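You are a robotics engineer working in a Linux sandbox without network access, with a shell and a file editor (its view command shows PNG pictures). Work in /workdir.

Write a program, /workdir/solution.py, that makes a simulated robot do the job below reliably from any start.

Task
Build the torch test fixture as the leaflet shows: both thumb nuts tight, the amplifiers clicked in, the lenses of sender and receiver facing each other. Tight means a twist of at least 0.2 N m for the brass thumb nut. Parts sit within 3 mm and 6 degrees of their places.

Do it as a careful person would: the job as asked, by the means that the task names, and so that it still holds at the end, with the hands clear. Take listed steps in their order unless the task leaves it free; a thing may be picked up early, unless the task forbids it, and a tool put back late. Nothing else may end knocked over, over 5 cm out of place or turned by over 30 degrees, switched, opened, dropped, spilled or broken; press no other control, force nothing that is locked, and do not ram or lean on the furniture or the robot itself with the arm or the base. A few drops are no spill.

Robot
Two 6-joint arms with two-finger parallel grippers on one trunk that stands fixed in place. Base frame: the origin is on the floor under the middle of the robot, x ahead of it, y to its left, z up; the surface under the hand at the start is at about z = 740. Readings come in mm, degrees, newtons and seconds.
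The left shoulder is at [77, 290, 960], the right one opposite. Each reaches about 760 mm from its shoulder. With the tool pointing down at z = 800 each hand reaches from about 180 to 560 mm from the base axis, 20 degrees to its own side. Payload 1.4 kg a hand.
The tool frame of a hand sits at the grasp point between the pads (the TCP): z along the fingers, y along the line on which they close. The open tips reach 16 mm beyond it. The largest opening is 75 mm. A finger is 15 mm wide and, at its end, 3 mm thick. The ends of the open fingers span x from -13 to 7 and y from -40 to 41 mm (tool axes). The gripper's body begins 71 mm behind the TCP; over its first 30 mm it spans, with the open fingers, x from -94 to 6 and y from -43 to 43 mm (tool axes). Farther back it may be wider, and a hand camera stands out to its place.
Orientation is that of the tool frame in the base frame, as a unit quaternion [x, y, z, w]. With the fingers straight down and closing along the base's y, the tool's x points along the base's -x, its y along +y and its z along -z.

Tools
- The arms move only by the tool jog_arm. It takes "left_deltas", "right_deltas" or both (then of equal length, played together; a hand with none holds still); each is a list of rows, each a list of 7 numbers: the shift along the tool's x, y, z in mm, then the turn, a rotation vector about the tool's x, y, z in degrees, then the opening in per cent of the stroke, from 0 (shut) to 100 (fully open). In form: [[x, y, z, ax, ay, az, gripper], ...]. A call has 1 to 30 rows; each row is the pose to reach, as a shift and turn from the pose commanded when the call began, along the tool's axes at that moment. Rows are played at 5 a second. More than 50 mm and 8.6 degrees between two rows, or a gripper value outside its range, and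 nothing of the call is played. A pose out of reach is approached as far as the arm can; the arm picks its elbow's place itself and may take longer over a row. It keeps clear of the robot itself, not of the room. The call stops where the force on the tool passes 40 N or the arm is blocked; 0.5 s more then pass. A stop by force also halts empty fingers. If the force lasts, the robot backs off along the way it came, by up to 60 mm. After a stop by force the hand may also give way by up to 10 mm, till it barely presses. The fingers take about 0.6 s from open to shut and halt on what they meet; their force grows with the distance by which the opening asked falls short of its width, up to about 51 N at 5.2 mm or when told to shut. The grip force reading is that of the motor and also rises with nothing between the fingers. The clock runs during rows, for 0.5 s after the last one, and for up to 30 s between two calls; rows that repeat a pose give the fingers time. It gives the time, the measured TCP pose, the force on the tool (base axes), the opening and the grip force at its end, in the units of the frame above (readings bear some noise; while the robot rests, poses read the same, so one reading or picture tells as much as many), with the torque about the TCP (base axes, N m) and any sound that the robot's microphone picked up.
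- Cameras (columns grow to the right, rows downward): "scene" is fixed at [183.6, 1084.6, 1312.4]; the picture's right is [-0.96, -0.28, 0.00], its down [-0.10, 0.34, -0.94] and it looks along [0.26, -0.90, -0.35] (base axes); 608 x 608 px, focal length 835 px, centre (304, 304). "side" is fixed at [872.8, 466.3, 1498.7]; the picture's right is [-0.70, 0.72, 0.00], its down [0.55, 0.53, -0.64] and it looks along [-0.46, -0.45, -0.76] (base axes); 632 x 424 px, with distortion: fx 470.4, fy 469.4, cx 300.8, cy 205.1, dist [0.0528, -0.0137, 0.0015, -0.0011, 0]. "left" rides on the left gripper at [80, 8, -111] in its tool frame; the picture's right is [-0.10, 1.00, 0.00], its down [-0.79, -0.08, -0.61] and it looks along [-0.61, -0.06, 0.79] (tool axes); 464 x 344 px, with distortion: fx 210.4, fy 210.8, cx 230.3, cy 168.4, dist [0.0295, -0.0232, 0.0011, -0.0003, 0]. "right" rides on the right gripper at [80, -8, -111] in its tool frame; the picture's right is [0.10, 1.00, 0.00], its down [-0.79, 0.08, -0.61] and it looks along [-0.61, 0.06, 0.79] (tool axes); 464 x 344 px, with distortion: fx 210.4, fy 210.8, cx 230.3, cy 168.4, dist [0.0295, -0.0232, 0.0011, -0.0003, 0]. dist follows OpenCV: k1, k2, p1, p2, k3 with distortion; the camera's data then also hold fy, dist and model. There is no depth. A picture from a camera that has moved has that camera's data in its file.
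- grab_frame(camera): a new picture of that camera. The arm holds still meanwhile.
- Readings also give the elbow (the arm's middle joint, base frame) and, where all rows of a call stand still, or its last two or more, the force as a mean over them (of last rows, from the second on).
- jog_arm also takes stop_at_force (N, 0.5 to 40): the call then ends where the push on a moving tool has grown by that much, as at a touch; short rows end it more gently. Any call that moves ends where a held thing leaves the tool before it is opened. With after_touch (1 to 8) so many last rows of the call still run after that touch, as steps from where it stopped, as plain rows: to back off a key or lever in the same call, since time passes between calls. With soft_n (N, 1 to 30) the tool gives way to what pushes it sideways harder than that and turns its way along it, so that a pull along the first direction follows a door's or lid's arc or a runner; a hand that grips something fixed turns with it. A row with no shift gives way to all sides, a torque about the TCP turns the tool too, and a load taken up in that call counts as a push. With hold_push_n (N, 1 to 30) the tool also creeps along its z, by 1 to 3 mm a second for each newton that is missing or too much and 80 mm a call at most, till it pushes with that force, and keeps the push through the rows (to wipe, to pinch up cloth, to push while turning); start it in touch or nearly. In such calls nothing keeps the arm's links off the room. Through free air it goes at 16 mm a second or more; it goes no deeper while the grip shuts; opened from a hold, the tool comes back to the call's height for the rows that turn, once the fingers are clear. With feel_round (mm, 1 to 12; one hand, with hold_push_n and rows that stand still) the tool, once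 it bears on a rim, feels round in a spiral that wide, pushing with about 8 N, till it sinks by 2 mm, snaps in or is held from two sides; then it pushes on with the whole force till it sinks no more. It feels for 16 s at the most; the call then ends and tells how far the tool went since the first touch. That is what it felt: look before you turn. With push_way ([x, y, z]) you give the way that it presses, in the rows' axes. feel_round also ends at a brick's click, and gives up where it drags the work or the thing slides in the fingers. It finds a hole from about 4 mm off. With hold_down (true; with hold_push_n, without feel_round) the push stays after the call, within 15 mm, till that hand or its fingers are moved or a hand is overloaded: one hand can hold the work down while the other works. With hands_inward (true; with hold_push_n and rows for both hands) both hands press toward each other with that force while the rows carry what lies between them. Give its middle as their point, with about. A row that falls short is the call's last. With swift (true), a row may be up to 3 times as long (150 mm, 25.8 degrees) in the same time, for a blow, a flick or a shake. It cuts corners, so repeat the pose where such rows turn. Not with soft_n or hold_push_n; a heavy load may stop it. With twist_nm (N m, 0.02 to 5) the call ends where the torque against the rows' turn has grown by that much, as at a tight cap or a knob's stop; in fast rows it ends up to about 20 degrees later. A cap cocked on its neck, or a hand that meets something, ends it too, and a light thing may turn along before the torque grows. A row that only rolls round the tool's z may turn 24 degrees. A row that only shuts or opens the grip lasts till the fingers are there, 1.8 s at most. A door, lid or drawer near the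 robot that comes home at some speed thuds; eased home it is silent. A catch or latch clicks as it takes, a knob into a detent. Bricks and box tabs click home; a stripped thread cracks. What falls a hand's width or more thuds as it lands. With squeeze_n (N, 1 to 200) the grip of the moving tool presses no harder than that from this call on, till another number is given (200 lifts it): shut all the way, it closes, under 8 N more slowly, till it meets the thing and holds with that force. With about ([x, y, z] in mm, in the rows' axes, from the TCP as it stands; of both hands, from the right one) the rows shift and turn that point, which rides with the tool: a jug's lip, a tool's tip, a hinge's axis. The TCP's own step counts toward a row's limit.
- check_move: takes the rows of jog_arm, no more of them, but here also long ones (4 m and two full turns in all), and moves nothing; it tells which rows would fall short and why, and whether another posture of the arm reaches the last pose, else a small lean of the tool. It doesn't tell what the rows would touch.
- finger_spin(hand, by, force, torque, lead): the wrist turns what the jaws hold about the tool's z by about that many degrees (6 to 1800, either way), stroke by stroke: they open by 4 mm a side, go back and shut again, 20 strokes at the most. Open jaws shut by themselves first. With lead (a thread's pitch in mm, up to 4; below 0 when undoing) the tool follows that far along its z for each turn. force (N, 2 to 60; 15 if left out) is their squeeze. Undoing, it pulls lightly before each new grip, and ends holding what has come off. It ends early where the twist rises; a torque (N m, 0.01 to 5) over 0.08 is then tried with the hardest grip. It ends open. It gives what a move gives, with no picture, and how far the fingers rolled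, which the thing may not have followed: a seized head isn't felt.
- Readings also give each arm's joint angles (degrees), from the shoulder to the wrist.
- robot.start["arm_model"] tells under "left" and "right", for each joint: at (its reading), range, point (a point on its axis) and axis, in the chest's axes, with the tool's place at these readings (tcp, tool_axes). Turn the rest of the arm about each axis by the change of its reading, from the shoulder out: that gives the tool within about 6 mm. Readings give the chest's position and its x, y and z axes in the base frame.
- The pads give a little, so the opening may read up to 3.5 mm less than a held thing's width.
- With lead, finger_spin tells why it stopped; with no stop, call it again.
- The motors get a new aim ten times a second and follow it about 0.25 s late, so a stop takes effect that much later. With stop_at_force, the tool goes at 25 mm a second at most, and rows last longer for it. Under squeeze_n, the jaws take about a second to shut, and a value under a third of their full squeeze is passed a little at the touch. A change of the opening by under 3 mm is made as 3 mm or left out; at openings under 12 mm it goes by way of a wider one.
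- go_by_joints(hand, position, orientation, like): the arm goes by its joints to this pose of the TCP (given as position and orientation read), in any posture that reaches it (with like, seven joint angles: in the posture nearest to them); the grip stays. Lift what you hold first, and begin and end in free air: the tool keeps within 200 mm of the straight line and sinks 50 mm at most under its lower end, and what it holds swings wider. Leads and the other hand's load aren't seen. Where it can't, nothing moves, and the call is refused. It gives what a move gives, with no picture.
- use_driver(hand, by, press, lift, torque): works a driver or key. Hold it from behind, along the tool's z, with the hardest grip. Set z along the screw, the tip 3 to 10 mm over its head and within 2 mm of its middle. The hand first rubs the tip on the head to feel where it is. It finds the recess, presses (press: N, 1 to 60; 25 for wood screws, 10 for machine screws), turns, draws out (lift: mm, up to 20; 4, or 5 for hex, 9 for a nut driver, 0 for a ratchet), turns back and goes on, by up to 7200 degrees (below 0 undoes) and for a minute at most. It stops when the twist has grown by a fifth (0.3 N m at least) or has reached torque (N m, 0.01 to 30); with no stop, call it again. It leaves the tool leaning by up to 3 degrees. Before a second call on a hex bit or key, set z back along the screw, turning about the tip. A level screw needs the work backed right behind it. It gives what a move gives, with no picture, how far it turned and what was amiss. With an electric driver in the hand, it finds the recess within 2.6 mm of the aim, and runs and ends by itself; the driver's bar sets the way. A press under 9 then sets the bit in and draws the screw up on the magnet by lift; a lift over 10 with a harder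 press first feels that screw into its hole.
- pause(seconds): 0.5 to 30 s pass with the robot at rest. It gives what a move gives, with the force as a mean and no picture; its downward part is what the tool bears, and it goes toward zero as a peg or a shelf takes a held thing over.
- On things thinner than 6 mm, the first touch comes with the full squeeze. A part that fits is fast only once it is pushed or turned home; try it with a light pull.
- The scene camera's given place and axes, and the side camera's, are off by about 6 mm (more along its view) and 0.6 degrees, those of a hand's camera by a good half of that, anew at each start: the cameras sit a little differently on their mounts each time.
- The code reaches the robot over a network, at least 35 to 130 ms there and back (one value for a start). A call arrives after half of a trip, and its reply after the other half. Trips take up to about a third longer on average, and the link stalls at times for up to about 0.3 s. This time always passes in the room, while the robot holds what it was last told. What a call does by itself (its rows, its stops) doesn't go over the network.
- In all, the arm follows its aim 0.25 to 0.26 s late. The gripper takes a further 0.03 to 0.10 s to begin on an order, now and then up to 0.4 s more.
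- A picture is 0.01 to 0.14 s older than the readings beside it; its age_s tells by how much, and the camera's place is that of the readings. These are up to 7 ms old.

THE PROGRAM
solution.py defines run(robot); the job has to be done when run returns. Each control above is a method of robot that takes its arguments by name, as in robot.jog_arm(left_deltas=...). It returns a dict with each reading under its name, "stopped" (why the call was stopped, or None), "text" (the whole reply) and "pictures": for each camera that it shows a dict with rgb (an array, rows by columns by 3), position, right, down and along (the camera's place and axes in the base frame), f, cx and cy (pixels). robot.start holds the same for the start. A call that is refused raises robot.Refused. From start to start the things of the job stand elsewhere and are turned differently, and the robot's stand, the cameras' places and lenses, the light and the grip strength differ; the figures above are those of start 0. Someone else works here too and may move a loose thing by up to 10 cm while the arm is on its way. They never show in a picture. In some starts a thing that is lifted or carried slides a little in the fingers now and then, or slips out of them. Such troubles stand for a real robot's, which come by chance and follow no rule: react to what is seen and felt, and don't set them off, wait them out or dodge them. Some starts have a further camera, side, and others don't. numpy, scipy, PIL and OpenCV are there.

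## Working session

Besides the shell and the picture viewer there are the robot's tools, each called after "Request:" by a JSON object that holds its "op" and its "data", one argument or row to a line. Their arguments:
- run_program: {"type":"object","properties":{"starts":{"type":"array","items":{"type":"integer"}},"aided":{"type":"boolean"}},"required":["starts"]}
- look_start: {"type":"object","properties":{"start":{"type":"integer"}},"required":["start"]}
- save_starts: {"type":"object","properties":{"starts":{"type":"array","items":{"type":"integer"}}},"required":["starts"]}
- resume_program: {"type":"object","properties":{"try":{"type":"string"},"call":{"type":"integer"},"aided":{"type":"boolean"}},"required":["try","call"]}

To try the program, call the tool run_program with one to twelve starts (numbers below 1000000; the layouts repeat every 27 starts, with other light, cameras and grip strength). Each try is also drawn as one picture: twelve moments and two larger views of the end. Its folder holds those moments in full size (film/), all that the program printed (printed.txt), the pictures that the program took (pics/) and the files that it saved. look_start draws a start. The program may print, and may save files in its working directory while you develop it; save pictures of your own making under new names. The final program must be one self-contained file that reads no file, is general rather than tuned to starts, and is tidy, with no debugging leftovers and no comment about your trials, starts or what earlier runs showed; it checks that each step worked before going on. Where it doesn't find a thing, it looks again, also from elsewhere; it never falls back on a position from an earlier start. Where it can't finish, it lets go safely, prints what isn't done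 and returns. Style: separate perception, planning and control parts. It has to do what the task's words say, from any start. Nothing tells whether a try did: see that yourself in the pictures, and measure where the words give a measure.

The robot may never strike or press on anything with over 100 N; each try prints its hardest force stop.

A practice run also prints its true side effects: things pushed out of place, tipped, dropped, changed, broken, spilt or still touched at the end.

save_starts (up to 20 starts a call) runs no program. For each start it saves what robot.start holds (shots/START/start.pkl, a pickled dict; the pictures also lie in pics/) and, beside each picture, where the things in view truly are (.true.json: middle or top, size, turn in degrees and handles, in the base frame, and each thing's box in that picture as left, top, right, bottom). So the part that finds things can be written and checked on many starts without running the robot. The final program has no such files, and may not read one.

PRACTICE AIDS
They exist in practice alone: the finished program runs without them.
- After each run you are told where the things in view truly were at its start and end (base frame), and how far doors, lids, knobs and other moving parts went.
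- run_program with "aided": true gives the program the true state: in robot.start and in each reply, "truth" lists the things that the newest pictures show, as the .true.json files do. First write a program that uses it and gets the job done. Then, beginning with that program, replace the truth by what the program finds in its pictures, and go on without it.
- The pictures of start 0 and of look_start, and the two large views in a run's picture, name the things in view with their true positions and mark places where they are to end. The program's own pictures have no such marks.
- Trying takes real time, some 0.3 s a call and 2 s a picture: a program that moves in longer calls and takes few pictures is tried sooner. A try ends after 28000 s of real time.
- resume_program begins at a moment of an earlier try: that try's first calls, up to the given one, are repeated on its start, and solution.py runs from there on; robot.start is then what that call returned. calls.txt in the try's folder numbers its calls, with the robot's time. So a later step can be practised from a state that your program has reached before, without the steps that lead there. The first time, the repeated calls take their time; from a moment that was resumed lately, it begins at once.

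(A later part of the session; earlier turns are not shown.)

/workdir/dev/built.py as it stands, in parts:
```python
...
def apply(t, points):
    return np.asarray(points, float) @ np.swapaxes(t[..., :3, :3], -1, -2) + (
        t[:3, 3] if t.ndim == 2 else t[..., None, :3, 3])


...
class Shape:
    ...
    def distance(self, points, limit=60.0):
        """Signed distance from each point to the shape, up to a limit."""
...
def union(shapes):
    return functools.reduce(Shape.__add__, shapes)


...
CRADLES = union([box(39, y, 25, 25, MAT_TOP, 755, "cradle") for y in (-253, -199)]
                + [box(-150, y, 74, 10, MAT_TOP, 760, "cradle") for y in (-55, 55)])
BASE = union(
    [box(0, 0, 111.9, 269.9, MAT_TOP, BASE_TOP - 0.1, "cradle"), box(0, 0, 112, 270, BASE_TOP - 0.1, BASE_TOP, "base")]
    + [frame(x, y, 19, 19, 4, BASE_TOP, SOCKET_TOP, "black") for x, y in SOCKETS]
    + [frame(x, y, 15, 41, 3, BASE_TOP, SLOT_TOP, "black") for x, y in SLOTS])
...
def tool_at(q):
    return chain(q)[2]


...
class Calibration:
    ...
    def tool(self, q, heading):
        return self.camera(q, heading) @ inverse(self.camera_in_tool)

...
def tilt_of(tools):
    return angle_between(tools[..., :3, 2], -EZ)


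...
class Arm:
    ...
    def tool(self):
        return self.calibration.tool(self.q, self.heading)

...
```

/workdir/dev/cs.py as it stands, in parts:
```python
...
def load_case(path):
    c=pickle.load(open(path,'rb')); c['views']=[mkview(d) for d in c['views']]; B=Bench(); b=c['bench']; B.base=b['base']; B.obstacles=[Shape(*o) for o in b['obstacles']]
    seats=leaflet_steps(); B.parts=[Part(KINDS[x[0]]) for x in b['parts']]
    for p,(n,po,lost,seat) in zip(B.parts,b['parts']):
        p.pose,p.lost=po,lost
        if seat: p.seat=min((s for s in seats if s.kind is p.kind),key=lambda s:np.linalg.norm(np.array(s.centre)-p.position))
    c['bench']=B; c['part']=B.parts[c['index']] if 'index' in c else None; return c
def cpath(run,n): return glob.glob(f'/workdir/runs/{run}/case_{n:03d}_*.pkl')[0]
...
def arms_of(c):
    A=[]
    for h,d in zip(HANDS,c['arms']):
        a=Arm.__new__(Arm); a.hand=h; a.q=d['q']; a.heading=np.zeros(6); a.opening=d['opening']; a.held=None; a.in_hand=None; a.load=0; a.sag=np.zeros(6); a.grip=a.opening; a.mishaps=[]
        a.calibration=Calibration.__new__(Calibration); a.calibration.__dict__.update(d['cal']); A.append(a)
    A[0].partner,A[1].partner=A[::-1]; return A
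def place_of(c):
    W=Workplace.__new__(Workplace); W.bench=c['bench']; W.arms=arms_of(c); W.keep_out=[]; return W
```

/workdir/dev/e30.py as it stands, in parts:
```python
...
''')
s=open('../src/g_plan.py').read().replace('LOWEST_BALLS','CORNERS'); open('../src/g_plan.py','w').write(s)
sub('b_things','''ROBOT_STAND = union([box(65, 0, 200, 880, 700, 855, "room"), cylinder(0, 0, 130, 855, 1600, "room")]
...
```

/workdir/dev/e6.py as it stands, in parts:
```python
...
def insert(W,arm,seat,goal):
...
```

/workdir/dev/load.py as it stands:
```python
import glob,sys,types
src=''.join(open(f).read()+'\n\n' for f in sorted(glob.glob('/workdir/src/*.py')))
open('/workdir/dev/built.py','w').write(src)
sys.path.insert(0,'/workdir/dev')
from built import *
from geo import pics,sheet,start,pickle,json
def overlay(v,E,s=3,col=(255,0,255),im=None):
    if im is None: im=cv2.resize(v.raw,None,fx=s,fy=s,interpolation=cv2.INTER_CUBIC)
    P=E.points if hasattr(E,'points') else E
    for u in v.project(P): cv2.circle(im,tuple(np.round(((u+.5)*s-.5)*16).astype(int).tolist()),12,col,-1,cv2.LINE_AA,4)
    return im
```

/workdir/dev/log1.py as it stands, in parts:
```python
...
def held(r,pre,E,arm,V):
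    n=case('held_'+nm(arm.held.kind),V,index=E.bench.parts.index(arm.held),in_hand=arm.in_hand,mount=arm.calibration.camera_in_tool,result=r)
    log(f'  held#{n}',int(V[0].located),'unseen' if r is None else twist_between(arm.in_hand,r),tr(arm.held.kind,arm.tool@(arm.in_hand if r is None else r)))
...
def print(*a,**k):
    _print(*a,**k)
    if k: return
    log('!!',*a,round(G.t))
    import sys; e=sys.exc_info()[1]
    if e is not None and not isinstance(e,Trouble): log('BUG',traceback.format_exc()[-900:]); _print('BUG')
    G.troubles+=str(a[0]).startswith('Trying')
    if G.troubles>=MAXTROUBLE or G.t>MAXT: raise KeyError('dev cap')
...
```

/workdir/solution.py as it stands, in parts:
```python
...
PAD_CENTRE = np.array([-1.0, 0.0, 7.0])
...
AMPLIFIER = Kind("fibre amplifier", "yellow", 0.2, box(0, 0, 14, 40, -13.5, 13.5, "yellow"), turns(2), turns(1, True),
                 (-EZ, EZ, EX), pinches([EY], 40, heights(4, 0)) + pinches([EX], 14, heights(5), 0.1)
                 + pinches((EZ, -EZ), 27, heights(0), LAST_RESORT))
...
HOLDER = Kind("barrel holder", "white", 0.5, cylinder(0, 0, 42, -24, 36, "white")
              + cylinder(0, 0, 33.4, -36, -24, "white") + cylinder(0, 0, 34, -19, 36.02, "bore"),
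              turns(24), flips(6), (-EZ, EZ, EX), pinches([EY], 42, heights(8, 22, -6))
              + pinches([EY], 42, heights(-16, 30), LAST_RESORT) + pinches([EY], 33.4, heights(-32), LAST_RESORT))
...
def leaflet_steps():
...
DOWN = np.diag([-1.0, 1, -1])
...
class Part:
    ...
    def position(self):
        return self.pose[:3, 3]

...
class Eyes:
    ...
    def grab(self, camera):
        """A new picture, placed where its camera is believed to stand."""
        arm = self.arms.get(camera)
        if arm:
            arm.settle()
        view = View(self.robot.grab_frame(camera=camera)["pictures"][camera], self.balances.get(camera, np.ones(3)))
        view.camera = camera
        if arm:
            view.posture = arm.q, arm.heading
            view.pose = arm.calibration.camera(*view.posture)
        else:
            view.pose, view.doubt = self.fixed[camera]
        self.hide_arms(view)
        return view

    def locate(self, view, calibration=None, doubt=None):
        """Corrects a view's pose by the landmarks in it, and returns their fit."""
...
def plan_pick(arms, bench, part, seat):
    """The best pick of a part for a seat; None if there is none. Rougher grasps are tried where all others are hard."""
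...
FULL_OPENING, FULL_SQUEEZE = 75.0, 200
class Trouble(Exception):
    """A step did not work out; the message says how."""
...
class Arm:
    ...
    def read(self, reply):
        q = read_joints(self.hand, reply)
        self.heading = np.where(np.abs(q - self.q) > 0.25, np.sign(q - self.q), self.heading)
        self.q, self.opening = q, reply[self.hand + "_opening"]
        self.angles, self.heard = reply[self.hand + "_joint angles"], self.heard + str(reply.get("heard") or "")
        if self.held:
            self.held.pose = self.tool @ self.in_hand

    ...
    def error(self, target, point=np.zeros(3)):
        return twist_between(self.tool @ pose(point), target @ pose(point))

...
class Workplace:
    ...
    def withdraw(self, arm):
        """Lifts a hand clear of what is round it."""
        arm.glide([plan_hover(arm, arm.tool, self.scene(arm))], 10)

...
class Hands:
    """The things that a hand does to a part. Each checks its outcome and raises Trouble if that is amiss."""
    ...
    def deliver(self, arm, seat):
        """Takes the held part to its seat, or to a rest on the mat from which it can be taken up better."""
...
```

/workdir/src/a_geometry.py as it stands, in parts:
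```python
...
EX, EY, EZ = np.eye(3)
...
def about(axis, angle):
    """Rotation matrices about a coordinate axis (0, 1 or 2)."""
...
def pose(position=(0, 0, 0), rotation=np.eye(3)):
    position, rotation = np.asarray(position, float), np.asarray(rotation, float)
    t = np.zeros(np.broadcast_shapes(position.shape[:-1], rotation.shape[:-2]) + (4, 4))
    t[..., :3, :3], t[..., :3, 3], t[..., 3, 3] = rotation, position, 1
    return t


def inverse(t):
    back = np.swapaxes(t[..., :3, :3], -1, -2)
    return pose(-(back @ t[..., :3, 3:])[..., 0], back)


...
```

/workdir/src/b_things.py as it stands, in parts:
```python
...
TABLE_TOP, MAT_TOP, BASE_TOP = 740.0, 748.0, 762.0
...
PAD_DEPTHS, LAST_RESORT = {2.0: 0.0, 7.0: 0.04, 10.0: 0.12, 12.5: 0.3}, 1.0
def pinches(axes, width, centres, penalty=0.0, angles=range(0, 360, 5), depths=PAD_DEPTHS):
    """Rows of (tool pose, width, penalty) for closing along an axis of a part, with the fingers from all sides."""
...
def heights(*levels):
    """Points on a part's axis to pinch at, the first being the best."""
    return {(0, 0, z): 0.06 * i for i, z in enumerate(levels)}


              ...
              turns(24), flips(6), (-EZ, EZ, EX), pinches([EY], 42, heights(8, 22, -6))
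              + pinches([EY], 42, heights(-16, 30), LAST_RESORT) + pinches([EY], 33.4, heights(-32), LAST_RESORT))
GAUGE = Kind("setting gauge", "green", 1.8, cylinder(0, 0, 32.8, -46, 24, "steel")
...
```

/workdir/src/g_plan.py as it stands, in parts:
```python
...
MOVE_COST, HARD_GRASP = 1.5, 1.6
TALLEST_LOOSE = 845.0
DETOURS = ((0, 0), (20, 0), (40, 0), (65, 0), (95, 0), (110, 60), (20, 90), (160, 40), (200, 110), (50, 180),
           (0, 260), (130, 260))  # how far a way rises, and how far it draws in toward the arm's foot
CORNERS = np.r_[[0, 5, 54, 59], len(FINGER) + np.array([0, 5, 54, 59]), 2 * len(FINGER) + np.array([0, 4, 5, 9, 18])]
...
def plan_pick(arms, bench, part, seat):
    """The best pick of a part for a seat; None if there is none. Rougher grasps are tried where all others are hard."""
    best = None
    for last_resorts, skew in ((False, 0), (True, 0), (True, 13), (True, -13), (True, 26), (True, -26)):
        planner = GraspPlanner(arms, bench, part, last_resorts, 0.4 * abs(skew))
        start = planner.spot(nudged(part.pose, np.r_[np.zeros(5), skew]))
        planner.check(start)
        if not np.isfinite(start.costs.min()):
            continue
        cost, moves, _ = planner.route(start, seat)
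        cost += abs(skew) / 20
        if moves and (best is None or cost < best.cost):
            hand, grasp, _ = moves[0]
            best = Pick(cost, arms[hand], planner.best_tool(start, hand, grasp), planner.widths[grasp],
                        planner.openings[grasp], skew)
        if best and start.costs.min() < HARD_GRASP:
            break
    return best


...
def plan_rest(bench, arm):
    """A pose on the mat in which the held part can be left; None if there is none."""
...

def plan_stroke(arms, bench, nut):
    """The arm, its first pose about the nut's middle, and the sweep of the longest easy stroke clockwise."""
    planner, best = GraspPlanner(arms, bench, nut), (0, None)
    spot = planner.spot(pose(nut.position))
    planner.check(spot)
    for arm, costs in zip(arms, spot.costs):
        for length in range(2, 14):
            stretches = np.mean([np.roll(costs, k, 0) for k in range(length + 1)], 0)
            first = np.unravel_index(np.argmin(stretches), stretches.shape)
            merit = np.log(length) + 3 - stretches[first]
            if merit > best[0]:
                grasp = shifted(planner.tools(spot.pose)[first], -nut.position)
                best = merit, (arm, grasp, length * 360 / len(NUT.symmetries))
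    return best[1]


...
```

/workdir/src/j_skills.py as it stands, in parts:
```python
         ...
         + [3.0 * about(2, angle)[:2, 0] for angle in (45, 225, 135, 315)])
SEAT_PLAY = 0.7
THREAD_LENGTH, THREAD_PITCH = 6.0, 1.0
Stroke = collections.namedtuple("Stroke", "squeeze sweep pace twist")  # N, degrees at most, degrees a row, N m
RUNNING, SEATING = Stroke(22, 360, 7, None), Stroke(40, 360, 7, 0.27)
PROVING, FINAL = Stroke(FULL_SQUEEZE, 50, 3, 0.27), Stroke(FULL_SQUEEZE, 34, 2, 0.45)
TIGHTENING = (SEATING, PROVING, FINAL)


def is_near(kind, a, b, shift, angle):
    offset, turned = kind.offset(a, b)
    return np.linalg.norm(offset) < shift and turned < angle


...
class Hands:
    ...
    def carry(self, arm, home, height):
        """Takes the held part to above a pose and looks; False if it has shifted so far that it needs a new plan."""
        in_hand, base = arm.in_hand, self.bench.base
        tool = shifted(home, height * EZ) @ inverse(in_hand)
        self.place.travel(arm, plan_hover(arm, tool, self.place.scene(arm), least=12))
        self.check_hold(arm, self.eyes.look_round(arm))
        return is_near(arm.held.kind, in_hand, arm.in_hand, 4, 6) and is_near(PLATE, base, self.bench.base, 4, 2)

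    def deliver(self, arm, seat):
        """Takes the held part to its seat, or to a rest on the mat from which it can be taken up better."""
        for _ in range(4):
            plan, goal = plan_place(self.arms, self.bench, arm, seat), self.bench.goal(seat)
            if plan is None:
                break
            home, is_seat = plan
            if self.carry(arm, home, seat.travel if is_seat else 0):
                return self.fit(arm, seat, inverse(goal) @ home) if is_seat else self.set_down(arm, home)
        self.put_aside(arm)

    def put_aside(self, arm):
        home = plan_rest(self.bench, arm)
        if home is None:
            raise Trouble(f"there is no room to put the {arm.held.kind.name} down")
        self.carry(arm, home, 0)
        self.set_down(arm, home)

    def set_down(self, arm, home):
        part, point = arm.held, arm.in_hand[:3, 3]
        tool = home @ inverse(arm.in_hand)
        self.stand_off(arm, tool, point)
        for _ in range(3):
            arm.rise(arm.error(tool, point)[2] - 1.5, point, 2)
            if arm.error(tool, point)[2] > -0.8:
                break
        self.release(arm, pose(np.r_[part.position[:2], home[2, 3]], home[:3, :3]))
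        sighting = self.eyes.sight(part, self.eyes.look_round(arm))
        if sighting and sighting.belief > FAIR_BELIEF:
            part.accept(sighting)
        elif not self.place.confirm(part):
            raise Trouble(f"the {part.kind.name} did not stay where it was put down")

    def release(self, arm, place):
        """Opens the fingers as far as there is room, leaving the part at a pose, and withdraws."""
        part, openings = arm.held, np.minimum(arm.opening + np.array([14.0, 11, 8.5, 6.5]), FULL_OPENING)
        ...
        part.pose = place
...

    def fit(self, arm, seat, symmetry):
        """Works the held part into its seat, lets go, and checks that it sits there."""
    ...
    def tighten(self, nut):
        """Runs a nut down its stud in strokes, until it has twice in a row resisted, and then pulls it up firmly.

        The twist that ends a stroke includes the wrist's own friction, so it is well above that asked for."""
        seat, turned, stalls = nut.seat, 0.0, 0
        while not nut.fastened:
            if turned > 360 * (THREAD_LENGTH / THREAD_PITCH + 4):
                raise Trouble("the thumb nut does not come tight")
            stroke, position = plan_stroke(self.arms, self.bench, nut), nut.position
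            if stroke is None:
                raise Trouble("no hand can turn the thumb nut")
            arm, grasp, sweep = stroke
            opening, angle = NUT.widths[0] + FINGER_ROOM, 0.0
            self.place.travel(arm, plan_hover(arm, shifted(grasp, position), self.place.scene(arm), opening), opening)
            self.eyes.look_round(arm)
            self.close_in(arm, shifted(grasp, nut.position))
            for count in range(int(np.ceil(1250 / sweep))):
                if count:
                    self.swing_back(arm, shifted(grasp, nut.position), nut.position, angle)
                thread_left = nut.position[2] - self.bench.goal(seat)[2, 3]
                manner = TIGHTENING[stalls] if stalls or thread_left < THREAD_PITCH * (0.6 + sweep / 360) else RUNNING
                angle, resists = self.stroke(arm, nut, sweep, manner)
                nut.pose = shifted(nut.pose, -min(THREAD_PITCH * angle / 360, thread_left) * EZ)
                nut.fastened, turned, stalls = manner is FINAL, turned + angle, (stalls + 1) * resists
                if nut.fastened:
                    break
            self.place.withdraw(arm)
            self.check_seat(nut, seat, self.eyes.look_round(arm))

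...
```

```bash
cd /workdir/dev && export OMP_NUM_THREADS=1 && cat > sd3.py <<'E'
from cs import *
out=[]
for f in sorted(glob.glob('/workdir/runs/03[3-8]*/moves.pkl')):
    M=pickle.load(open(f,'rb')); c=load_case(sorted(glob.glob(f[:-9]+'case_*'))[-1]); A={a.hand:a for a in arms_of(c)}
    for i,m in enumerate(M):
        if 'set_down' in m['by'] and m['by'][-1]=='let_go':
            R=[]; j=i-1
            while 'rise' in M[j]['by']: R.insert(0,M[j]); j-=1
            if not R or 'q1' not in R[-1]: continue
            z=lambda q:tool_at(np.array(q,float))[2,3]
            g=np.array(R[0]['goal'],float); a=A[m['hand']]; t=a.calibration.tool(g,0); q1=np.array(R[-1]['q1'],float); t1=a.calibration.tool(q1,0)
            if tilt_of(t)<40 or t[2,0]<0: continue
            e=apply(t1,np.array([(-94,-43,-71),(-94,43,-71.),(-94,0,-101)]))
            out.append((z(q1)-z(R[-1]['goal'])-1.5,f.split('/')[-2][-3:],m['hand'][0],t1[:3,3].round(),'edge',e[0].round(),e[1].round(),'q',q1.round(),'gapfix',round(float(union([BASE,CRADLES]).distance(np.linspace(e[0],e[1],30),60.).min())),'op',m.get('op0')))
out.sort(key=lambda o:-o[0])
for o in out: print(round(o[0],1),*o[1:])
E
timeout 400 python3 sd3.py | cut -c1-170; cd ..; grep -h -E "YAW|PROBE" runs/038_*/log.txt | cut -c1-230
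```

```text
24.1 339 l [ 62. 267. 794.] edge [106. 383. 781.] [ 20. 383. 773.] q [ 14.  87.  22.  81.  45. -71.] gapfix 60 op None
18.5 333 l [-103.  226.  792.] edge [-168.  124.  760.] [-84. 107. 758.] q [-28.  52. 104.  45. -50.  58.] gapfix 28 op None
16.5 326 l [-170.  224.  789.] edge [-265.  147.  762.] [-190.  104.  760.] q [-61.  53. 103.  62. -41.  46.] gapfix 44 op None
15.5 326 l [-170.  224.  789.] edge [-266.  147.  761.] [-191.  104.  760.] q [-61.  52. 103.  61. -41.  47.] gapfix 44 op None
15.3 281 l [-136.  167.  787.] edge [-44. 248. 759.] [-120.  289.  762.] q [ 10.  54. 102.  62.  36. -38.] gapfix 60 op None
14.4 281 l [-138.  168.  787.] edge [-46. 248. 759.] [-121.  289.  762.] q [ 10.  54. 102.  63.  35. -38.] gapfix 60 op None
13.9 333 l [-106.  230.  788.] edge [-170.  126.  761.] [-85. 110. 759.] q [-27.  50. 106.  42. -48.  59.] gapfix 29 op None
13.8 326 l [-171.  227.  787.] edge [-266.  150.  762.] [-192.  107.  760.] q [-61.  51. 105.  59. -41.  48.] gapfix 47 op None
12.0 335 l [-139.  168.  786.] edge [-45. 248. 761.] [-120.  290.  764.] q [ 10.  53. 103.  62.  34. -39.] gapfix 60 op None
11.7 281 l [-138.  168.  786.] edge [-45. 248. 760.] [-120.  290.  763.] q [ 10.  53. 102.  62.  34. -39.] gapfix 60 op None
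11.2 335 l [-139.  167.  786.] edge [-46. 248. 761.] [-121.  289.  764.] q [ 10.  53. 103.  61.  34. -40.] gapfix 60 op None
11.0 281 l [-139.  167.  786.] edge [-46. 247. 760.] [-121.  289.  764.] q [ 10.  53. 103.  62.  34. -39.] gapfix 60 op None
10.5 341 r [-147. -169.  785.] edge [-148. -293.  764.] [ -68. -263.  760.] q [ -7.  61.  83.  65. -40.  52.] gapfix 60 op None
10.1 335 l [-139.  168.  784.] edge [-45. 248. 761.] [-120.  290.  764.] q [ 10.  52. 103.  60.  33. -39.] gapfix 60 op None
9.6 281 l [-140.  167.  785.] edge [-46. 247. 760.] [-121.  290.  764.] q [ 10.  53. 103.  61.  34. -39.] gapfix 60 op None
9.3 335 l [-138.  169.  784.] edge [-45. 249. 761.] [-120.  291.  764.] q [ 10.  52. 103.  60.  34. -40.] gapfix 60 op None
8.9 339 l [ 48. 264. 778.] edge [ 92. 381. 766.] [  6. 381. 767.] q [ 14.  88.  23.  83.  42. -73.] gapfix 60 op None
6.9 344 l [-149.  171.  782.] edge [-170.  293.  761.] [-244.  251.  764.] q [ 31.  33. 148.   4.  44. -89.] gapfix 60 op None
6.7 281 l [-139.  168.  783.] edge [-45. 248. 761.] [-120.  291.  764.] q [ 10.  52. 104.  60.  33. -39.] gapfix 60 op None
6.3 327 l [-105.  129.  780.] edge [-43. 236. 762.] [-128.  251.  762.] q [ -9.  48. 108.  24.  47. -93.] gapfix 60 op None
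6.1 279 l [-146.  170.  778.] edge [-125.  292.  762.] [-209.  277.  762.] q [ 16.  39. 129.  17.  45. -87.] gapfix 60 op None
4.2 279 l [-108.  231.  778.] edge [-171.  123.  762.] [-87. 108. 761.] q [-26.  48. 109.  37. -43.  62.] gapfix 31 op None
3.2 273 l [-105.  129.  777.] edge [-42. 237. 763.] [-127.  252.  762.] q [-10.  48. 109.  22.  46. -94.] gapfix 60 op None
3.2 268 l [-142.  165.  780.] edge [-26. 208. 761.] [-81. 273. 762.] q [-13.  56.  94.  61.  34. -43.] gapfix 60 op None
3.0 256 r [ -73. -272.  778.] edge [-167. -351.  755.] [ -93. -393.  756.] q [-21.  50. 108.  13. -44. 102.] gapfix 60 op None
2.8 273 l [-107.  131.  778.] edge [-42. 237. 764.] [-126.  254.  762.] q [ -9.  48. 108.  24.  46. -91.] gapfix 60 op None
2.5 327 l [-106.  129.  777.] edge [-43. 237. 763.] [-128.  252.  762.] q [-10.  48. 108.  23.  45. -93.] gapfix 60 op None
2.3 250 l [-106.  129.  776.] edge [-43. 236. 761.] [-128.  251.  761.] q [-18.  49. 106.  17.  45. -99.] gapfix 60 op None
1.5 278 l [-173.  252.  776.] edge [-290.  211.  757.] [-235.  145.  754.] q [-42.  34. 152. -13. -48. 100.] gapfix 60 op None
1.5 278 l [-174.  254.  776.] edge [-291.  212.  760.] [-235.  147.  756.] q [-41.  33. 152. -13. -47. 101.] gapfix 60 op None
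1.5 288 r [-179.    6.  777.] edge [-274.   85.  761.] [-303.    4.  759.] q [ 68.  71.  58.  49.  46. -91.] gapfix 60 op None
0.9 293 r [-173. -136.  776.] edge [-237.  -29.  761.] [-291.  -96.  760.] q [ 45.  40. 128.   8.  42. -99.] gapfix 54 op None
0.7 339 l [-137. -124.  777.] edge [-261. -123.  759.] [-232. -204.  760.] q [-70.  70.  61.  48. -46.  89.] gapfix 60 op None
0.7 253 l [-179.   -5.  773.] edge [-303.   -3.  757.] [-275.  -84.  757.] q [-66.  58.  87.  31. -47.  97.] gapfix 60 op None
0.6 324 l [-177.  252.  774.] edge [-294.  211.  755.] [-239.  145.  755.] q [-43.  38. 136.  -3. -46. 103.] gapfix 60 op None
0.6 332 l [-175.  252.  774.] edge [-293.  210.  759.] [-237.  145.  755.] q [-41.  34. 152. -12. -47. 100.] gapfix 60 op None
0.6 269 r [-177. -134.  777.] edge [-239.  -26.  763.] [-294.  -92.  764.] q [ 51.  54.  94.  33.  45. -84.] gapfix 57 op None
0.6 332 l [-176.  251.  776.] edge [-293.  210.  760.] [-238.  144.  756.] q [-42.  33. 152. -12. -47. 100.] gapfix 60 op None
0.6 287 r [-158.  106.  774.] edge [-254.  186.  760.] [-282.  105.  758.] q [ 65.  60.  80.  31.  45. -99.] gapfix 60 op None
0.6 264 r [-159. -116.  772.] edge [-254.  -37.  755.] [-283. -118.  756.] q [ 67.  49. 107.  20.  46. -94.] gapfix 60 op None
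0.4 247 l [-174.  249.  775.] edge [-195.  372.  761.] [-270.  330.  767.] q [ 54.  37. 135.  28.  39. -58.] gapfix 60 op None
0.3 287 r [-158.  105.  774.] edge [-253.  186.  761.] [-282.  106.  759.] q [ 65.  60.  80.  31.  44. -98.] gapfix 60 op None
0.3 258 l [-138. -123.  776.] edge [-262. -122.  760.] [-233. -203.  759.] q [-70.  71.  59.  51. -45.  89.] gapfix 60 op None
0.3 259 l [-174.  252.  774.] edge [-292.  210.  758.] [-237.  144.  758.] q [-42.  37. 136.  -3. -45. 103.] gapfix 60 op None
0.2 350 l [-145.  147.  775.] edge [-49. 228. 765.] [-123.  271.  767.] q [  3.  71.  57.  75.  34. -42.] gapfix 60 op None
0.2 324 l [-176.  253.  773.] edge [-293.  211.  757.] [-238.  145.  757.] q [-42.  37. 136.  -3. -44. 104.] gapfix 60 op None
0.1 269 r [-177.    3.  776.] edge [-270.   85.  756.] [-301.    5.  755.] q [ 62.  64.  74.  33.  48. -96.] gapfix 60 op None
0.1 270 l [-177.  251.  775.] edge [-294.  210.  757.] [-238.  144.  757.] q [-43.  37. 137.  -3. -45. 104.] gapfix 60 op None
0.0 270 l [-177.  255.  774.] edge [-294.  211.  760.] [-237.  146.  757.] q [-42.  38. 135.   2. -45. 103.] gapfix 60 op None
0.0 260 r [-159.  104.  775.] edge [-253.  185.  760.] [-284.  104.  760.] q [ 65.  61.  79.  34.  45. -98.] gapfix 60 op None
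-0.0 287 r [-159.  106.  774.] edge [-254.  187.  762.] [-284.  106.  761.] q [ 65.  60.  80.  32.  43. -99.] gapfix 60 op None
-0.1 294 l [-62. 208. 777.] edge [ 34. 288. 767.] [-41. 332. 769.] q [ 15.  54.  97.  61.  29. -38.] gapfix 60 op None
-0.2 262 l [-127.  148.  776.] edge [-64. 256. 761.] [-149.  271.  762.] q [-13.  54.  95.  28.  46. -93.] gapfix 60 op None
-0.3 341 r [-178.  124.  774.] edge [-258.  219.  756.] [-301.  144.  758.] q [ 68.  76.  49.  64.  45. -80.] gapfix 60 op None
-0.5 293 l [-179.   -5.  775.] edge [-304.   -5.  758.] [-274.  -85.  758.] q [-65.  58.  87.  31. -46. 101.] gapfix 60 op None
-0.7 350 r [-133. -240.  773.] edge [-133. -115.  766.] [-214. -144.  767.] q [ 35.  62.  75.  55.  40. -67.] gapfix 55 op None
-0.7 347 r [-177. -136.  776.] edge [-237.  -27.  759.] [-293.  -92.  762.] q [ 45.  41. 125.  14.  43. -96.] gapfix 55 op None
-1.0 347 l [-179.   -4.  776.] edge [-302.   -5.  753.] [-272.  -85.  754.] q [-65.  59.  86.  31. -48.  99.] gapfix 60 op None
   YAW before 80 after 72 hand turned 21.22 stall True
   PROBE op 24.2 tilt 35 0:-0.09/-0.1/71.0 2:-0.26/0.1/71.0 3:-0.33/0.7/71.0 4:-0.38/1.1/71.0 5:-0.46/1.9/70.0 6:-0.45/2.9/69.0
   YAW before 93 after 88 hand turned 21.1 stall True
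   PROBE op 24.2 tilt 31 0:-0.06/-0.1/88.0 2:-0.28/0.1/88.0 3:-0.38/0.5/87.0 4:-0.45/1.1/87.0 5:-0.57/1.8/86.0
   YAW before -119 after -129 hand turned 27.62 stall True
   PROBE op 24.4 tilt 15 0:-0.06/-0.0/-129.0 2:-0.29/0.2/-129.0 3:-0.34/0.6/-130.0 4:-0.49/1.2/-130.0 5:-0.47/2.0/-131.0
   YAW before 30 after 25 hand turned 32.35 stall False
   PROBE op 24.8 tilt 10 0:0.02/-0.0/25.0 2:-0.23/0.2/25.0 3:-0.37/0.6/25.0 4:-0.42/1.3/25.0 5:-0.44/2.1/24.0 6:-0.41/3.1/24.0 8:-0.36/5.5/23.0
   YAW before 147 after 140 hand turned 13.4 stall True
   PROBE op 24.2 tilt 15 0:-0.03/-0.0/140.0 2:-0.25/0.3/140.0 3:-0.35/0.5/140.0 4:-0.48/1.2/139.0 5:-0.50/1.8/139.0 6:-0.54/2.5/138.0
   YAW before 173 after 173 hand turned 6.75 stall True
   PROBE op 24.2 tilt 25 0:-0.04/-0.0/173.0 2:-0.19/0.5/173.0 3:-0.39/0.8/172.0 4:-0.44/1.4/172.0 5:-0.46/2.4/172.0 6:-0.51/3.3/171.0
   YAW before 66 after 57 hand turned 10.9 stall True
   PROBE op 24.8 tilt 10 0:-0.04/-0.0/57.0 2:-0.25/0.2/57.0 3:-0.36/0.4/57.0 4:-0.48/0.9/56.0 5:-0.54/1.6/55.0
   YAW before -162 after -169 hand turned 7.35 stall True
   PROBE op 24.4 tilt 30 0:-0.07/0.0/-169.0 2:-0.30/0.3/-169.0 3:-0.37/0.6/-170.0 4:-0.40/1.2/-170.0 5:-0.46/1.9/-171.0
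   YAW before -87 after -98 hand turned 32.83 stall False
   PROBE op 24.3 tilt 5 0:0.03/0.0/-98.0 2:-0.17/0.3/-98.0 3:-0.26/0.7/-98.0 4:-0.28/1.5/-98.0 5:-0.34/2.4/-98.0 6:-0.39/3.5/-98.0 8:-0.41/4.8/-98.0 11:-0.58/6.6/-99.0 14:-0.67/8.7/-99.0
   YAW before -148 after -156 hand turned 21.89 stall True
   PROBE op 24.3 tilt 30 0:-0.02/0.1/-156.0 2:-0.28/0.2/-156.0 3:-0.36/0.5/-156.0 4:-0.46/1.1/-157.0 5:-0.54/1.8/-157.0 6:-0.50/2.8/-158.0
   YAW before 113 after 106 hand turned 18.58 stall True
   PROBE op 24.4 tilt 1 0:-0.05/-0.0/106.0 2:-0.20/0.2/106.0 3:-0.29/0.6/106.0 4:-0.38/1.0/105.0 5:-0.49/1.7/105.0 6:-0.49/2.2/104.0
   YAW before -6 after -10 hand turned 28.64 stall True
   PROBE op 24.4 tilt 15 0:-0.04/0.0/-10.0 2:-0.27/0.2/-10.0 3:-0.35/0.5/-10.0 4:-0.51/1.1/-11.0 5:-0.48/1.7/-12.0
   YAW before 162 after 155 hand turned 10.26 stall True
   PROBE op 24.4 tilt 25 0:-0.04/-0.0/155.0 2:-0.31/0.2/155.0 3:-0.35/0.5/155.0 4:-0.48/1.7/154.0 5:-0.39/2.2/154.0 6:-0.45/2.9/153.0
   YAW before 42 after 41 hand turned 2.8 stall True
   PROBE op 24.9 tilt 45 0:-0.06/-0.0/41.0 2:-0.27/0.3/41.0 3:-0.30/0.9/40.0 4:-0.29/1.7/40.0 5:-0.37/2.4/40.0 6:-0.37/3.6/39.0
   YAW before 79 after 69 hand turned 22.33 stall True
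   PROBE op 24.1 tilt 10 0:-0.04/-0.0/69.0 2:-0.24/0.2/69.0 3:-0.34/0.4/69.0 4:-0.46/1.0/69.0 5:-0.49/1.7/68.0 6:-0.50/2.4/67.0
   YAW before 81 after 79 hand turned 1.96 stall True
   PROBE op 24.5 tilt 30 0:-0.05/-0.0/79.0 2:-0.23/0.5/79.0 3:-0.30/0.9/78.0 4:-0.31/1.6/77.0
   YAW before -136 after -138 hand turned 19.39 stall True
   PROBE op 24.2 tilt 31 0:-0.05/0.0/-138.0 2:-0.27/0.2/-138.0 3:-0.31/0.8/-138.0 4:-0.39/1.4/-139.0 5:-0.59/2.4/-140.0
   YAW before 163 after 162 hand turned 33.11 stall False
   PROBE op 24.7 tilt 36 0:0.02/0.1/162.0 2:-0.31/0.2/162.0 3:-0.40/0.4/162.0 4:-0.41/1.4/162.0 5:-0.43/2.4/161.0 6:-0.40/3.4/161.0 8:-0.36/5.6/161.0 11:-0.28/9.0/161.0 14:-0.21/12.3/161.0 17:-0.27/14.8/161.0 20:-0.44/17.1/161.0 2
   YAW before -76 after -81 hand turned 8.94 stall True
   PROBE op 24.5 tilt 0 0:-0.00/-0.1/-81.0 2:-0.27/0.2/-81.0 3:-0.37/0.5/-81.0 4:-0.40/1.0/-81.0 5:-0.47/1.7/-82.0 6:-0.52/2.3/-83.0
   YAW before -1 after -2 hand turned 3.83 stall True
   PROBE op 24.5 tilt 10 0:-0.04/-0.0/-2.0 2:-0.25/0.2/-2.0 3:-0.33/0.5/-2.0 4:-0.45/1.1/-2.0 5:-0.52/1.8/-3.0 6:-0.52/2.6/-4.0
   YAW before 77 after 73 hand turned 3.96 stall True
   PROBE op 24.3 tilt 30 0:-0.02/0.1/73.0 2:-0.30/0.5/73.0 3:-0.36/0.8/73.0 4:-0.42/1.3/72.0 5:-0.44/2.2/72.0 6:-0.43/3.0/71.0
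   YAW before 179 after 178 hand turned 2.27 stall True
   PROBE op 24.2 tilt 41 0:-0.03/0.0/178.0 2:-0.27/0.4/178.0 3:-0.30/1.0/177.0 4:-0.31/1.8/177.0 5:-0.31/2.4/176.0
   YAW before -139 after -139 hand turned 1.77 stall True
   PROBE op 24.8 tilt 30 0:-0.01/-0.0/-139.0 2:-0.25/0.3/-139.0 3:-0.30/0.8/-140.0 4:-0.30/1.6/-140.0 5:-0.44/2.4/-140.0 6:-0.42/3.3/-141.0
   YAW before -99 after -100 hand turned 9.45 stall True
   PROBE op 24.2 tilt 51 0:-0.01/0.0/-100.0 2:-0.26/0.3/-100.0 3:-0.35/0.7/-101.0 4:-0.32/1.2/-101.0 5:-0.42/2.0/-101.0 6:-0.40/2.8/-102.0
```

```bash
cd /workdir && python3 - <<'E'
def sub(f,a,b):
    s=open(f).read(); assert s.count(a)==1,(f,a,s.count(a)); open(f,'w').write(s.replace(a,b))
J,G,B='src/j_skills.py','src/g_plan.py','src/b_things.py'
sub(J,'SEAT_PLAY = 0.7\n','SEAT_PLAY, HIGHEST_RELEASE = 0.7, 8.0\n')
sub(J,'''PROVING, FINAL = Stroke(FULL_SQUEEZE, 50, 3, 0.27), Stroke(FULL_SQUEEZE, 34, 2, 0.45)
TIGHTENING = (SEATING, PROVING, FINAL)
''','''PROVING, FIRM = Stroke(FULL_SQUEEZE, 50, 3, 0.27), Stroke(FULL_SQUEEZE, 34, 2, 0.45)
FINAL = Stroke(FULL_SQUEEZE, 7, 1, 0.6)
TIGHTENING = (SEATING, PROVING, FIRM, FINAL)
''')
sub(J,'''                nut.fastened, turned, stalls = manner is FINAL, turned + angle, (stalls + 1) * resists
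''','''                nut.fastened, turned = manner is FINAL, turned + angle
                stalls = stalls + 1 if resists or manner is FIRM else 0
''')
sub(J,'''            if self.carry(arm, home, seat.travel if is_seat else 0):
                return self.fit(arm, seat, inverse(goal) @ home) if is_seat else self.set_down(arm, home)
        self.put_aside(arm)

    def put_aside(self, arm):
        home = plan_rest(self.bench, arm)
        if home is None:
            raise Trouble(f"there is no room to put the {arm.held.kind.name} down")
        self.carry(arm, home, 0)
        self.set_down(arm, home)

    def set_down(self, arm, home):
        part, point = arm.held, arm.in_hand[:3, 3]
        tool = home @ inverse(arm.in_hand)
''','''            has_arrived = self.carry(arm, home, seat.travel if is_seat else 0)
            if has_arrived and is_seat:
                self.fit(arm, seat, inverse(goal) @ home)
            elif has_arrived:
                self.set_down(arm, home)
            if not arm.held:
                return
        self.put_aside(arm)

    def put_aside(self, arm):
        for is_last_try in (False, False, True):
            home = plan_rest(self.bench, arm)
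            if home is None:
                raise Trouble(f"there is no room to put the {arm.held.kind.name} down")
            self.carry(arm, home, 0)
            self.set_down(arm, home, is_last_try)
            if not arm.held:
                return

    def set_down(self, arm, home, is_last_try=False):
        """Leaves the held part at a rest, but keeps hold of it if something stops the hand well above that."""
        part, point, tool = arm.held, arm.in_hand[:3, 3], plan_landing(arm, home)
''')
sub(J,'''                break
        self.release(arm, pose(np.r_[part.position[:2], home[2, 3]], home[:3, :3]))
''','''                break
        posture = arm.q
        if arm.error(tool, point)[2] < -HIGHEST_RELEASE and not is_last_try:
            arm.mishaps.append(posture)
            self.place.withdraw(arm)
            return
        self.release(arm, pose(np.r_[part.position[:2], home[2, 3]], home[:3, :3]))
''')
sub(J,'''            raise Trouble(f"the {part.kind.name} did not stay where it was put down")
''','''            raise Trouble(f"the {part.kind.name} did not stay where it was put down")
        if not is_near(part.kind, home, part.pose, 25, 30):
            arm.mishaps.append(posture)
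''')
sub(G,'''def plan_stroke(arms''','''def plan_landing(arm, home):
    """The tool pose that lays the held part down, leaned back a little if the gripper's heel would land first."""
    point = arm.in_hand[:3, 3]
    tools = home @ inverse(arm.in_hand) @ pose(point, about(1, -np.arange(0, 13, 2))) @ pose(-point)
    return tools[np.argmax(np.minimum(apply(tools, HEEL)[..., 2].min(1), MAT_TOP + HEEL_ROOM))]


def plan_stroke(arms''')
sub(G,'TALLEST_LOOSE = 845.0\n','TALLEST_LOOSE = 845.0\nHEEL, HEEL_ROOM = np.array([(-94.0, -43, -71), (-94, 43, -71)]), 14.0\n')
sub(G,'''    for last_resorts, skew in ((False, 0), (True, 0), (True, 13), (True, -13), (True, 26), (True, -26)):
''','''    for last_resorts, skew in [(False, 0)] + [(True, skew) for skew in (0, 13, -13, 26, -26, 40, -40)]:
''')
sub(B,'heights(-16, 30), LAST_RESORT) + pinches([EY], 33.4, heights(-32), LAST_RESORT))','heights(-16, 30, -21), LAST_RESORT)\n              + pinches([EY], 33.4, heights(-32), LAST_RESORT))')
E
dev/mk.sh; awk 'length>120' solution.py; sed -n 1,75p src/a_geometry.py; cat dev/cs.py; sed -n 1,60p dev/vj.py; nproc
```

```text
2784 solution.py
# ----------------------------------------------------------------------------
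# Geometry: poses, solids and rays (mm and degrees)
# ----------------------------------------------------------------------------
EX, EY, EZ = np.eye(3)


def unit(v):
    v = np.asarray(v, float)
    return v / np.maximum(np.linalg.norm(v, axis=-1, keepdims=True), 1e-12)


def turn(vector):
    """Rotation matrices of rotation vectors."""
    return Rotation.from_rotvec(np.array(vector, float), degrees=True).as_matrix()


def turn_vector(rotation):
    return Rotation.from_matrix(rotation).as_rotvec(degrees=True)


def about(axis, angle):
    """Rotation matrices about a coordinate axis (0, 1 or 2)."""
    angle = np.radians(angle)
    i, j = (axis + 1) % 3, (axis + 2) % 3
    r = np.zeros(np.shape(angle) + (3, 3))
    r[..., axis, axis] = 1
    r[..., i, i] = r[..., j, j] = np.cos(angle)
    r[..., j, i] = np.sin(angle)
    r[..., i, j] = -np.sin(angle)
    return r


def pose(position=(0, 0, 0), rotation=np.eye(3)):
    position, rotation = np.asarray(position, float), np.asarray(rotation, float)
    t = np.zeros(np.broadcast_shapes(position.shape[:-1], rotation.shape[:-2]) + (4, 4))
    t[..., :3, :3], t[..., :3, 3], t[..., 3, 3] = rotation, position, 1
    return t


def inverse(t):
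    back = np.swapaxes(t[..., :3, :3], -1, -2)
    return pose(-(back @ t[..., :3, 3:])[..., 0], back)


def apply(t, points):
    return np.asarray(points, float) @ np.swapaxes(t[..., :3, :3], -1, -2) + (
        t[:3, 3] if t.ndim == 2 else t[..., None, :3, 3])


def shifted(t, shift):
    return pose(t[..., :3, 3] + shift, t[..., :3, :3])


def nudged(t, twist):
    """A pose shifted by twist[:3] and turned about its own origin by twist[3:], in outer axes."""
    twist = np.asarray(twist, float)
    return pose(t[..., :3, 3] + twist[..., :3], turn(twist[..., 3:]) @ t[..., :3, :3])


def twist_between(a, b):
    rotation = b[..., :3, :3] @ np.swapaxes(a[..., :3, :3], -1, -2)
    return np.concatenate([b[..., :3, 3] - a[..., :3, 3], turn_vector(rotation)], -1)


def carry_over(offset):
    """Takes a twist about one point to the same twist about a point that lies offset from it."""
    matrix = np.eye(6)
    matrix[:3, 3:] = np.radians(np.cross(np.eye(3), offset)).T
    return matrix


def doubt_of(shift, rotation, axes=np.eye(3)):
    """The covariance of a twist, from its deviations along and about the given axes."""
    both = np.kron(np.eye(2), axes) * np.r_[np.ones(3) * shift, np.ones(3) * rotation]
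    return both @ both.T
"""load saved cases"""
from load import *
import glob,re
KINDS={k.name:k for k in STOCK}
def mkview(d):
    v=View.__new__(View); d=dict(d); v.raw=cv2.imdecode(d.pop('png'),-1); fr=cv2.imdecode(d.pop('free'),-1); v.__dict__.update(d); v.free=fr; v.set_balance(v.balance); return v
def load_case(path):
    c=pickle.load(open(path,'rb')); c['views']=[mkview(d) for d in c['views']]; B=Bench(); b=c['bench']; B.base=b['base']; B.obstacles=[Shape(*o) for o in b['obstacles']]
    seats=leaflet_steps(); B.parts=[Part(KINDS[x[0]]) for x in b['parts']]
    for p,(n,po,lost,seat) in zip(B.parts,b['parts']):
        p.pose,p.lost=po,lost
        if seat: p.seat=min((s for s in seats if s.kind is p.kind),key=lambda s:np.linalg.norm(np.array(s.centre)-p.position))
    c['bench']=B; c['part']=B.parts[c['index']] if 'index' in c else None; return c
def cpath(run,n): return glob.glob(f'/workdir/runs/{run}/case_{n:03d}_*.pkl')[0]
def true_of(c,kind,place):
    T=[t for t in c['truth'] if t['name']==kind.name]
    if not T: return None
    p=apply(place,(3*('beam' in kind.name),0,0)); t=min(T,key=lambda t:np.linalg.norm(np.array(t['centre'])-c['F']-p)); return np.array(t['centre'])-c['F']-p,t
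def crop(v,shape,others,s=5,half=45,extra=None):
    E=visible_edges(v,shape,others); im=overlay(v,E,s)
    if extra is not None: im=overlay(v,visible_edges(v,extra,others),s,(0,255,255),im)
    u=v.project(shape.centre.mean(0)); x0,y0=np.clip(u-half,0,[v.width-2*half,v.height-2*half]).astype(int)
    return im[y0*s:(y0+2*half)*s,x0*s:(x0+2*half)*s]
def save(ims,name,cols=4):
    ims=ims+[ims[0]*0]*(-len(ims)%cols); cv2.imwrite('/workdir/v/'+name,np.concatenate([np.concatenate(ims[i:i+cols],1) for i in range(0,len(ims),cols)])[...,::-1])
np.set_printoptions(precision=1,suppress=True,linewidth=200)
def arms_of(c):
    A=[]
    for h,d in zip(HANDS,c['arms']):
        a=Arm.__new__(Arm); a.hand=h; a.q=d['q']; a.heading=np.zeros(6); a.opening=d['opening']; a.held=None; a.in_hand=None; a.load=0; a.sag=np.zeros(6); a.grip=a.opening; a.mishaps=[]
        a.calibration=Calibration.__new__(Calibration); a.calibration.__dict__.update(d['cal']); A.append(a)
    A[0].partner,A[1].partner=A[::-1]; return A
def place_of(c):
    W=Workplace.__new__(Workplace); W.bench=c['bench']; W.arms=arms_of(c); W.keep_out=[]; return W
from sv import *
import time,os,sys
nm=lambda k:k.name.split()[-1][:4]
MANUAL={}
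def stock(l):
    """bench after set-up with wrong or lost parts put at their true poses"""
    run=RUNS[l]; f=glob.glob(f'/workdir/runs/{run}/case_*_stock.pkl')
    if not f:
        n=int(re.search(r'#(\d+)',open(f'/workdir/runs/{run}/log.txt').read().split('SET UP')[1])[1]); f=[cpath(run,n)]
    c=load_case(f[0]); B=c['bench']; T=p1.truth(l); pl=[t for t in T if t['name']=='nest plate'][0]['centre']; F=np.array([pl[0]+150,pl[1],0.])
    B.obstacles[0]=ROBOT_STAND.at(c['arms'][0]['cal']['first_stand']@pose(-foot('left')))
    fake=p1.fake(l)[1].parts; used=set()
    for p in B.parts:
        m=[q for q in fake if q.kind is p.kind and not p.lost and np.linalg.norm(q.position-p.position)<9 and q not in used]
        p.ok=bool(m); used|=set(m[:1]); p.t=m[0].t if m else None
    for p in B.parts:
        if not p.ok:
            q=[q for q in fake if q.kind is p.kind and q not in used][0]; used.add(q); p.pose,p.lost,p.t=q.pose,False,q.t
            if (l,nm(p.kind)) in MANUAL: p.pose=pose(p.position,MANUAL[l,nm(p.kind)])
    return arms_of(c),B
def why(arms,B,p,seat):
    def ok(parts,obst=None):
        C=copy.copy(B); C.parts=parts
        if obst is not None: C.obstacles=obst
        return plan_pick(arms,C,p,seat)
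    if ok([q for q in B.parts if q.seat or q is p]): return 'loose'
    if ok([p]): return 'seated'
    if ok([p],B.obstacles[:1]): return 'leaflet'
    return 'stand' if ok([p],[]) else 'reach'
def work(l):
    arms,B=stock(l); o=f'{l:2d} '; t0=time.time()
    def aside(p):
        pl=plan_pick(arms,B,p,[s for s in leaflet_steps() if s.kind is p.kind][0])
        if pl is None: return 'NOPICK'
        a=pl.arm
        a.held=p; a.in_hand=inverse(pl.tool)@nudged(p.pose,np.r_[np.zeros(5),pl.skew]); a.opening=pl.width-1; r=plan_rest(B,a); a.held=None
        if r is None: return 'NOREST'
        p.pose=r; return ''
    for p in plan_early_picks(arms,B,leaflet_steps()): o+=f' EARLY-{nm(p.kind)}{p.position[:2].round()}'+aside(p)
    for seat in leaflet_steps():
        k=seat.kind; R=[(plan_pick(arms,B,p,seat),p) for p in B.parts if p.kind is k and not p.seat]
        pl,p=min(R,key=lambda r:r[0].cost if r[0] else 99)
        for _ in range(4):
            nb=plan_clearing(arms,B,p)
            if not nb: break
            o+=f' CLEAR-{nm(nb.kind)}'+aside(nb); pl=plan_pick(arms,B,p,seat)
        g=grasp_cost(arms,B,p); o+=f' g{g:.1f}'*int(g>1.6)
        if pl is None: o+=f" [{nm(k)} FAIL {why(arms,B,p,seat)} T{p.t['tilt']} {p.position[:2].round()}{'' if p.ok else ' fake'}]"
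        else:
            n=0; c0=pl.cost; w0=pl.width; o+=f" SKEW{pl.skew}"*bool(pl.skew)
            while pl and n<4:
                a=pl.arm; a.held=p; a.in_hand=inverse(pl.tool)@nudged(p.pose,np.r_[np.zeros(5),pl.skew]); a.opening=pl.width-1; r=plan_place(arms,B,a,seat); a.held=None; n+=1
                if r is None: o+=f' [{nm(k)} noplace]'; break
                p.pose=r[0]
                if r[1]: o+=f" {nm(k)[:2]}{n if n>1 else ''}{f'(c{c0:.0f}w{w0:.0f})' if c0>5.5 else ''}:{tilt_of(r[0]@inverse(a.in_hand)):.0f}"; break
                pl=plan_pick(arms,B,p,seat)
            else: o+=f' [{nm(k)} loop]'
        p.pose=seat.pose; p.seat=seat
        if k is NUT: r=plan_stroke(arms,B,p); o+=f'/{r[2]:.0f}' if r else '/NONE'
    return o+f' t={time.time()-t0:.0f}'
2
```

```bash
cd /workdir/dev && export OMP_NUM_THREADS=1 && head -12 load.py && cat > ld.py <<'E'
from cs import *
import time
# plan_landing on a held amplifier
c=load_case(cpath('038_start326',56)); W=place_of(c); print([k for k in c if k not in('views','bench','truth')])
a=W.arms[0]; p=[p for p in W.bench.parts if p.kind is AMPLIFIER][0]; a.held=p
for lean in (0,30,40,45,49,-45,-55):
    tool=pose((-176,232,771),about(2,40)@DOWN@about(1,lean)); home=pose((-176,232,761.5)); a.in_hand=inverse(tool)@home
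    t=plan_landing(a,home); print(lean,'heel',apply(tool,HEEL)[:,2].min().round(),'->',apply(t,HEEL)[:,2].min().round(),'tilt',tilt_of(t).round(),'centre',(t@a.in_hand)[:3,3])
for n in (73,77):
    c=load_case(cpath('038_start336',n)); W=place_of(c); p=c['part']; p.pose=c['result']; t0=time.time()
    seat=[s for s in leaflet_steps() if s.kind is HOLDER][0]
    k=plan_pick(W.arms,W.bench,p,seat); print(n,p.position,k and (k.cost,k.width,k.skew,k.arm.hand,(inverse(p.pose)@k.tool@pose(PAD_CENTRE))[:3,3],tilt_of(k.tool)),time.time()-t0)
# control flow of the new set-down, with a stand-in arm
class A:
    def __init__(s,block): s.held=p; s.in_hand=pose((0,0,7)); s.mishaps=[]; s.q=np.zeros(6); s.block=block
    def error(s,t,pt): return np.array([0,0,-s.block.pop(0) if False else -s.block,0,0,0.])
    def rise(s,*a): pass
from types import SimpleNamespace as N
for block in (0,12):
    H=Hands.__new__(Hands); ev=[]; H.bench=W.bench; H.arms=W.arms
    H.place=N(withdraw=lambda a:ev.append('withdraw'),confirm=lambda p:True); H.eyes=N(sight=lambda *a:None,look_round=lambda a:[])
    H.stand_off=lambda *a:None; H.carry=lambda *a:ev.append('carry') or True
    def release(arm,pl): ev.append('release'); arm.held=None; p.pose=pl
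    H.release=release; G=Hands.put_aside.__globals__; G['plan_rest']=lambda *a:p.pose; G['plan_place']=lambda *a:(p.pose,False)
    for f in (H.put_aside,lambda a:H.deliver(a,seat)):
        a=A(block); ev.clear(); f(a); print(block,ev,len(a.mishaps),a.held)
E
timeout 500 python3 ld.py; cd ..; python3 -m pyflakes solution.py 2>&1 | head
```

```text
import glob,sys,types
src=''.join(open(f).read()+'\n\n' for f in sorted(glob.glob('/workdir/src/*.py')))
open('/workdir/dev/built.py','w').write(src)
sys.path.insert(0,'/workdir/dev')
from built import *
from geo import pics,sheet,start,pickle,json
def overlay(v,E,s=3,col=(255,0,255),im=None):
    if im is None: im=cv2.resize(v.raw,None,fx=s,fy=s,interpolation=cv2.INTER_CUBIC)
    P=E.points if hasattr(E,'points') else E
    for u in v.project(P): cv2.circle(im,tuple(np.round(((u+.5)*s-.5)*16).astype(int).tolist()),12,col,-1,cv2.LINE_AA,4)
    return im
['F', 't', 'arms', 'index', 'in_hand', 'mount', 'result', 'part']
0 heel 842.0 -> 842.0 tilt 0.0 centre [-176.   232.   761.5]
30 heel 785.0 -> 785.0 tilt 30.0 centre [-176.   232.   761.5]
40 heel 765.0 -> 765.0 tilt 40.0 centre [-176.   232.   761.5]
45 heel 755.0 -> 763.0 tilt 41.0 centre [-176.   232.   761.5]
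49 heel 747.0 -> 763.0 tilt 41.0 centre [-176.   232.   761.5]
-45 heel 888.0 -> 888.0 tilt 45.0 centre [-176.   232.   761.5]
-55 heel 889.0 -> 889.0 tilt 55.0 centre [-176.   232.   761.5]
73 [165.2 179.8 761.1] (np.float32(7.7337775), np.float64(33.4), 0, 'left', array([ -2. ,   0.5, -34.1]), np.float64(46.90570872965885)) 3.4117085933685303
77 [179.4 175.5 761. ] (np.float32(10.660173), np.float64(33.4), -40, 'left', array([ -3.5,  23.3, -27.7]), np.float64(49.981649521165615)) 2.64546275138855
0 ['carry', 'release'] 0 None
0 ['carry', 'release'] 0 None
12 ['carry', 'withdraw', 'carry', 'withdraw', 'carry', 'release'] 2 None
12 ['carry', 'withdraw', 'carry', 'withdraw', 'carry', 'withdraw', 'carry', 'withdraw', 'carry', 'withdraw', 'carry', 'withdraw', 'carry', 'release'] 6 None
python3.13: No module named pyflakes
```

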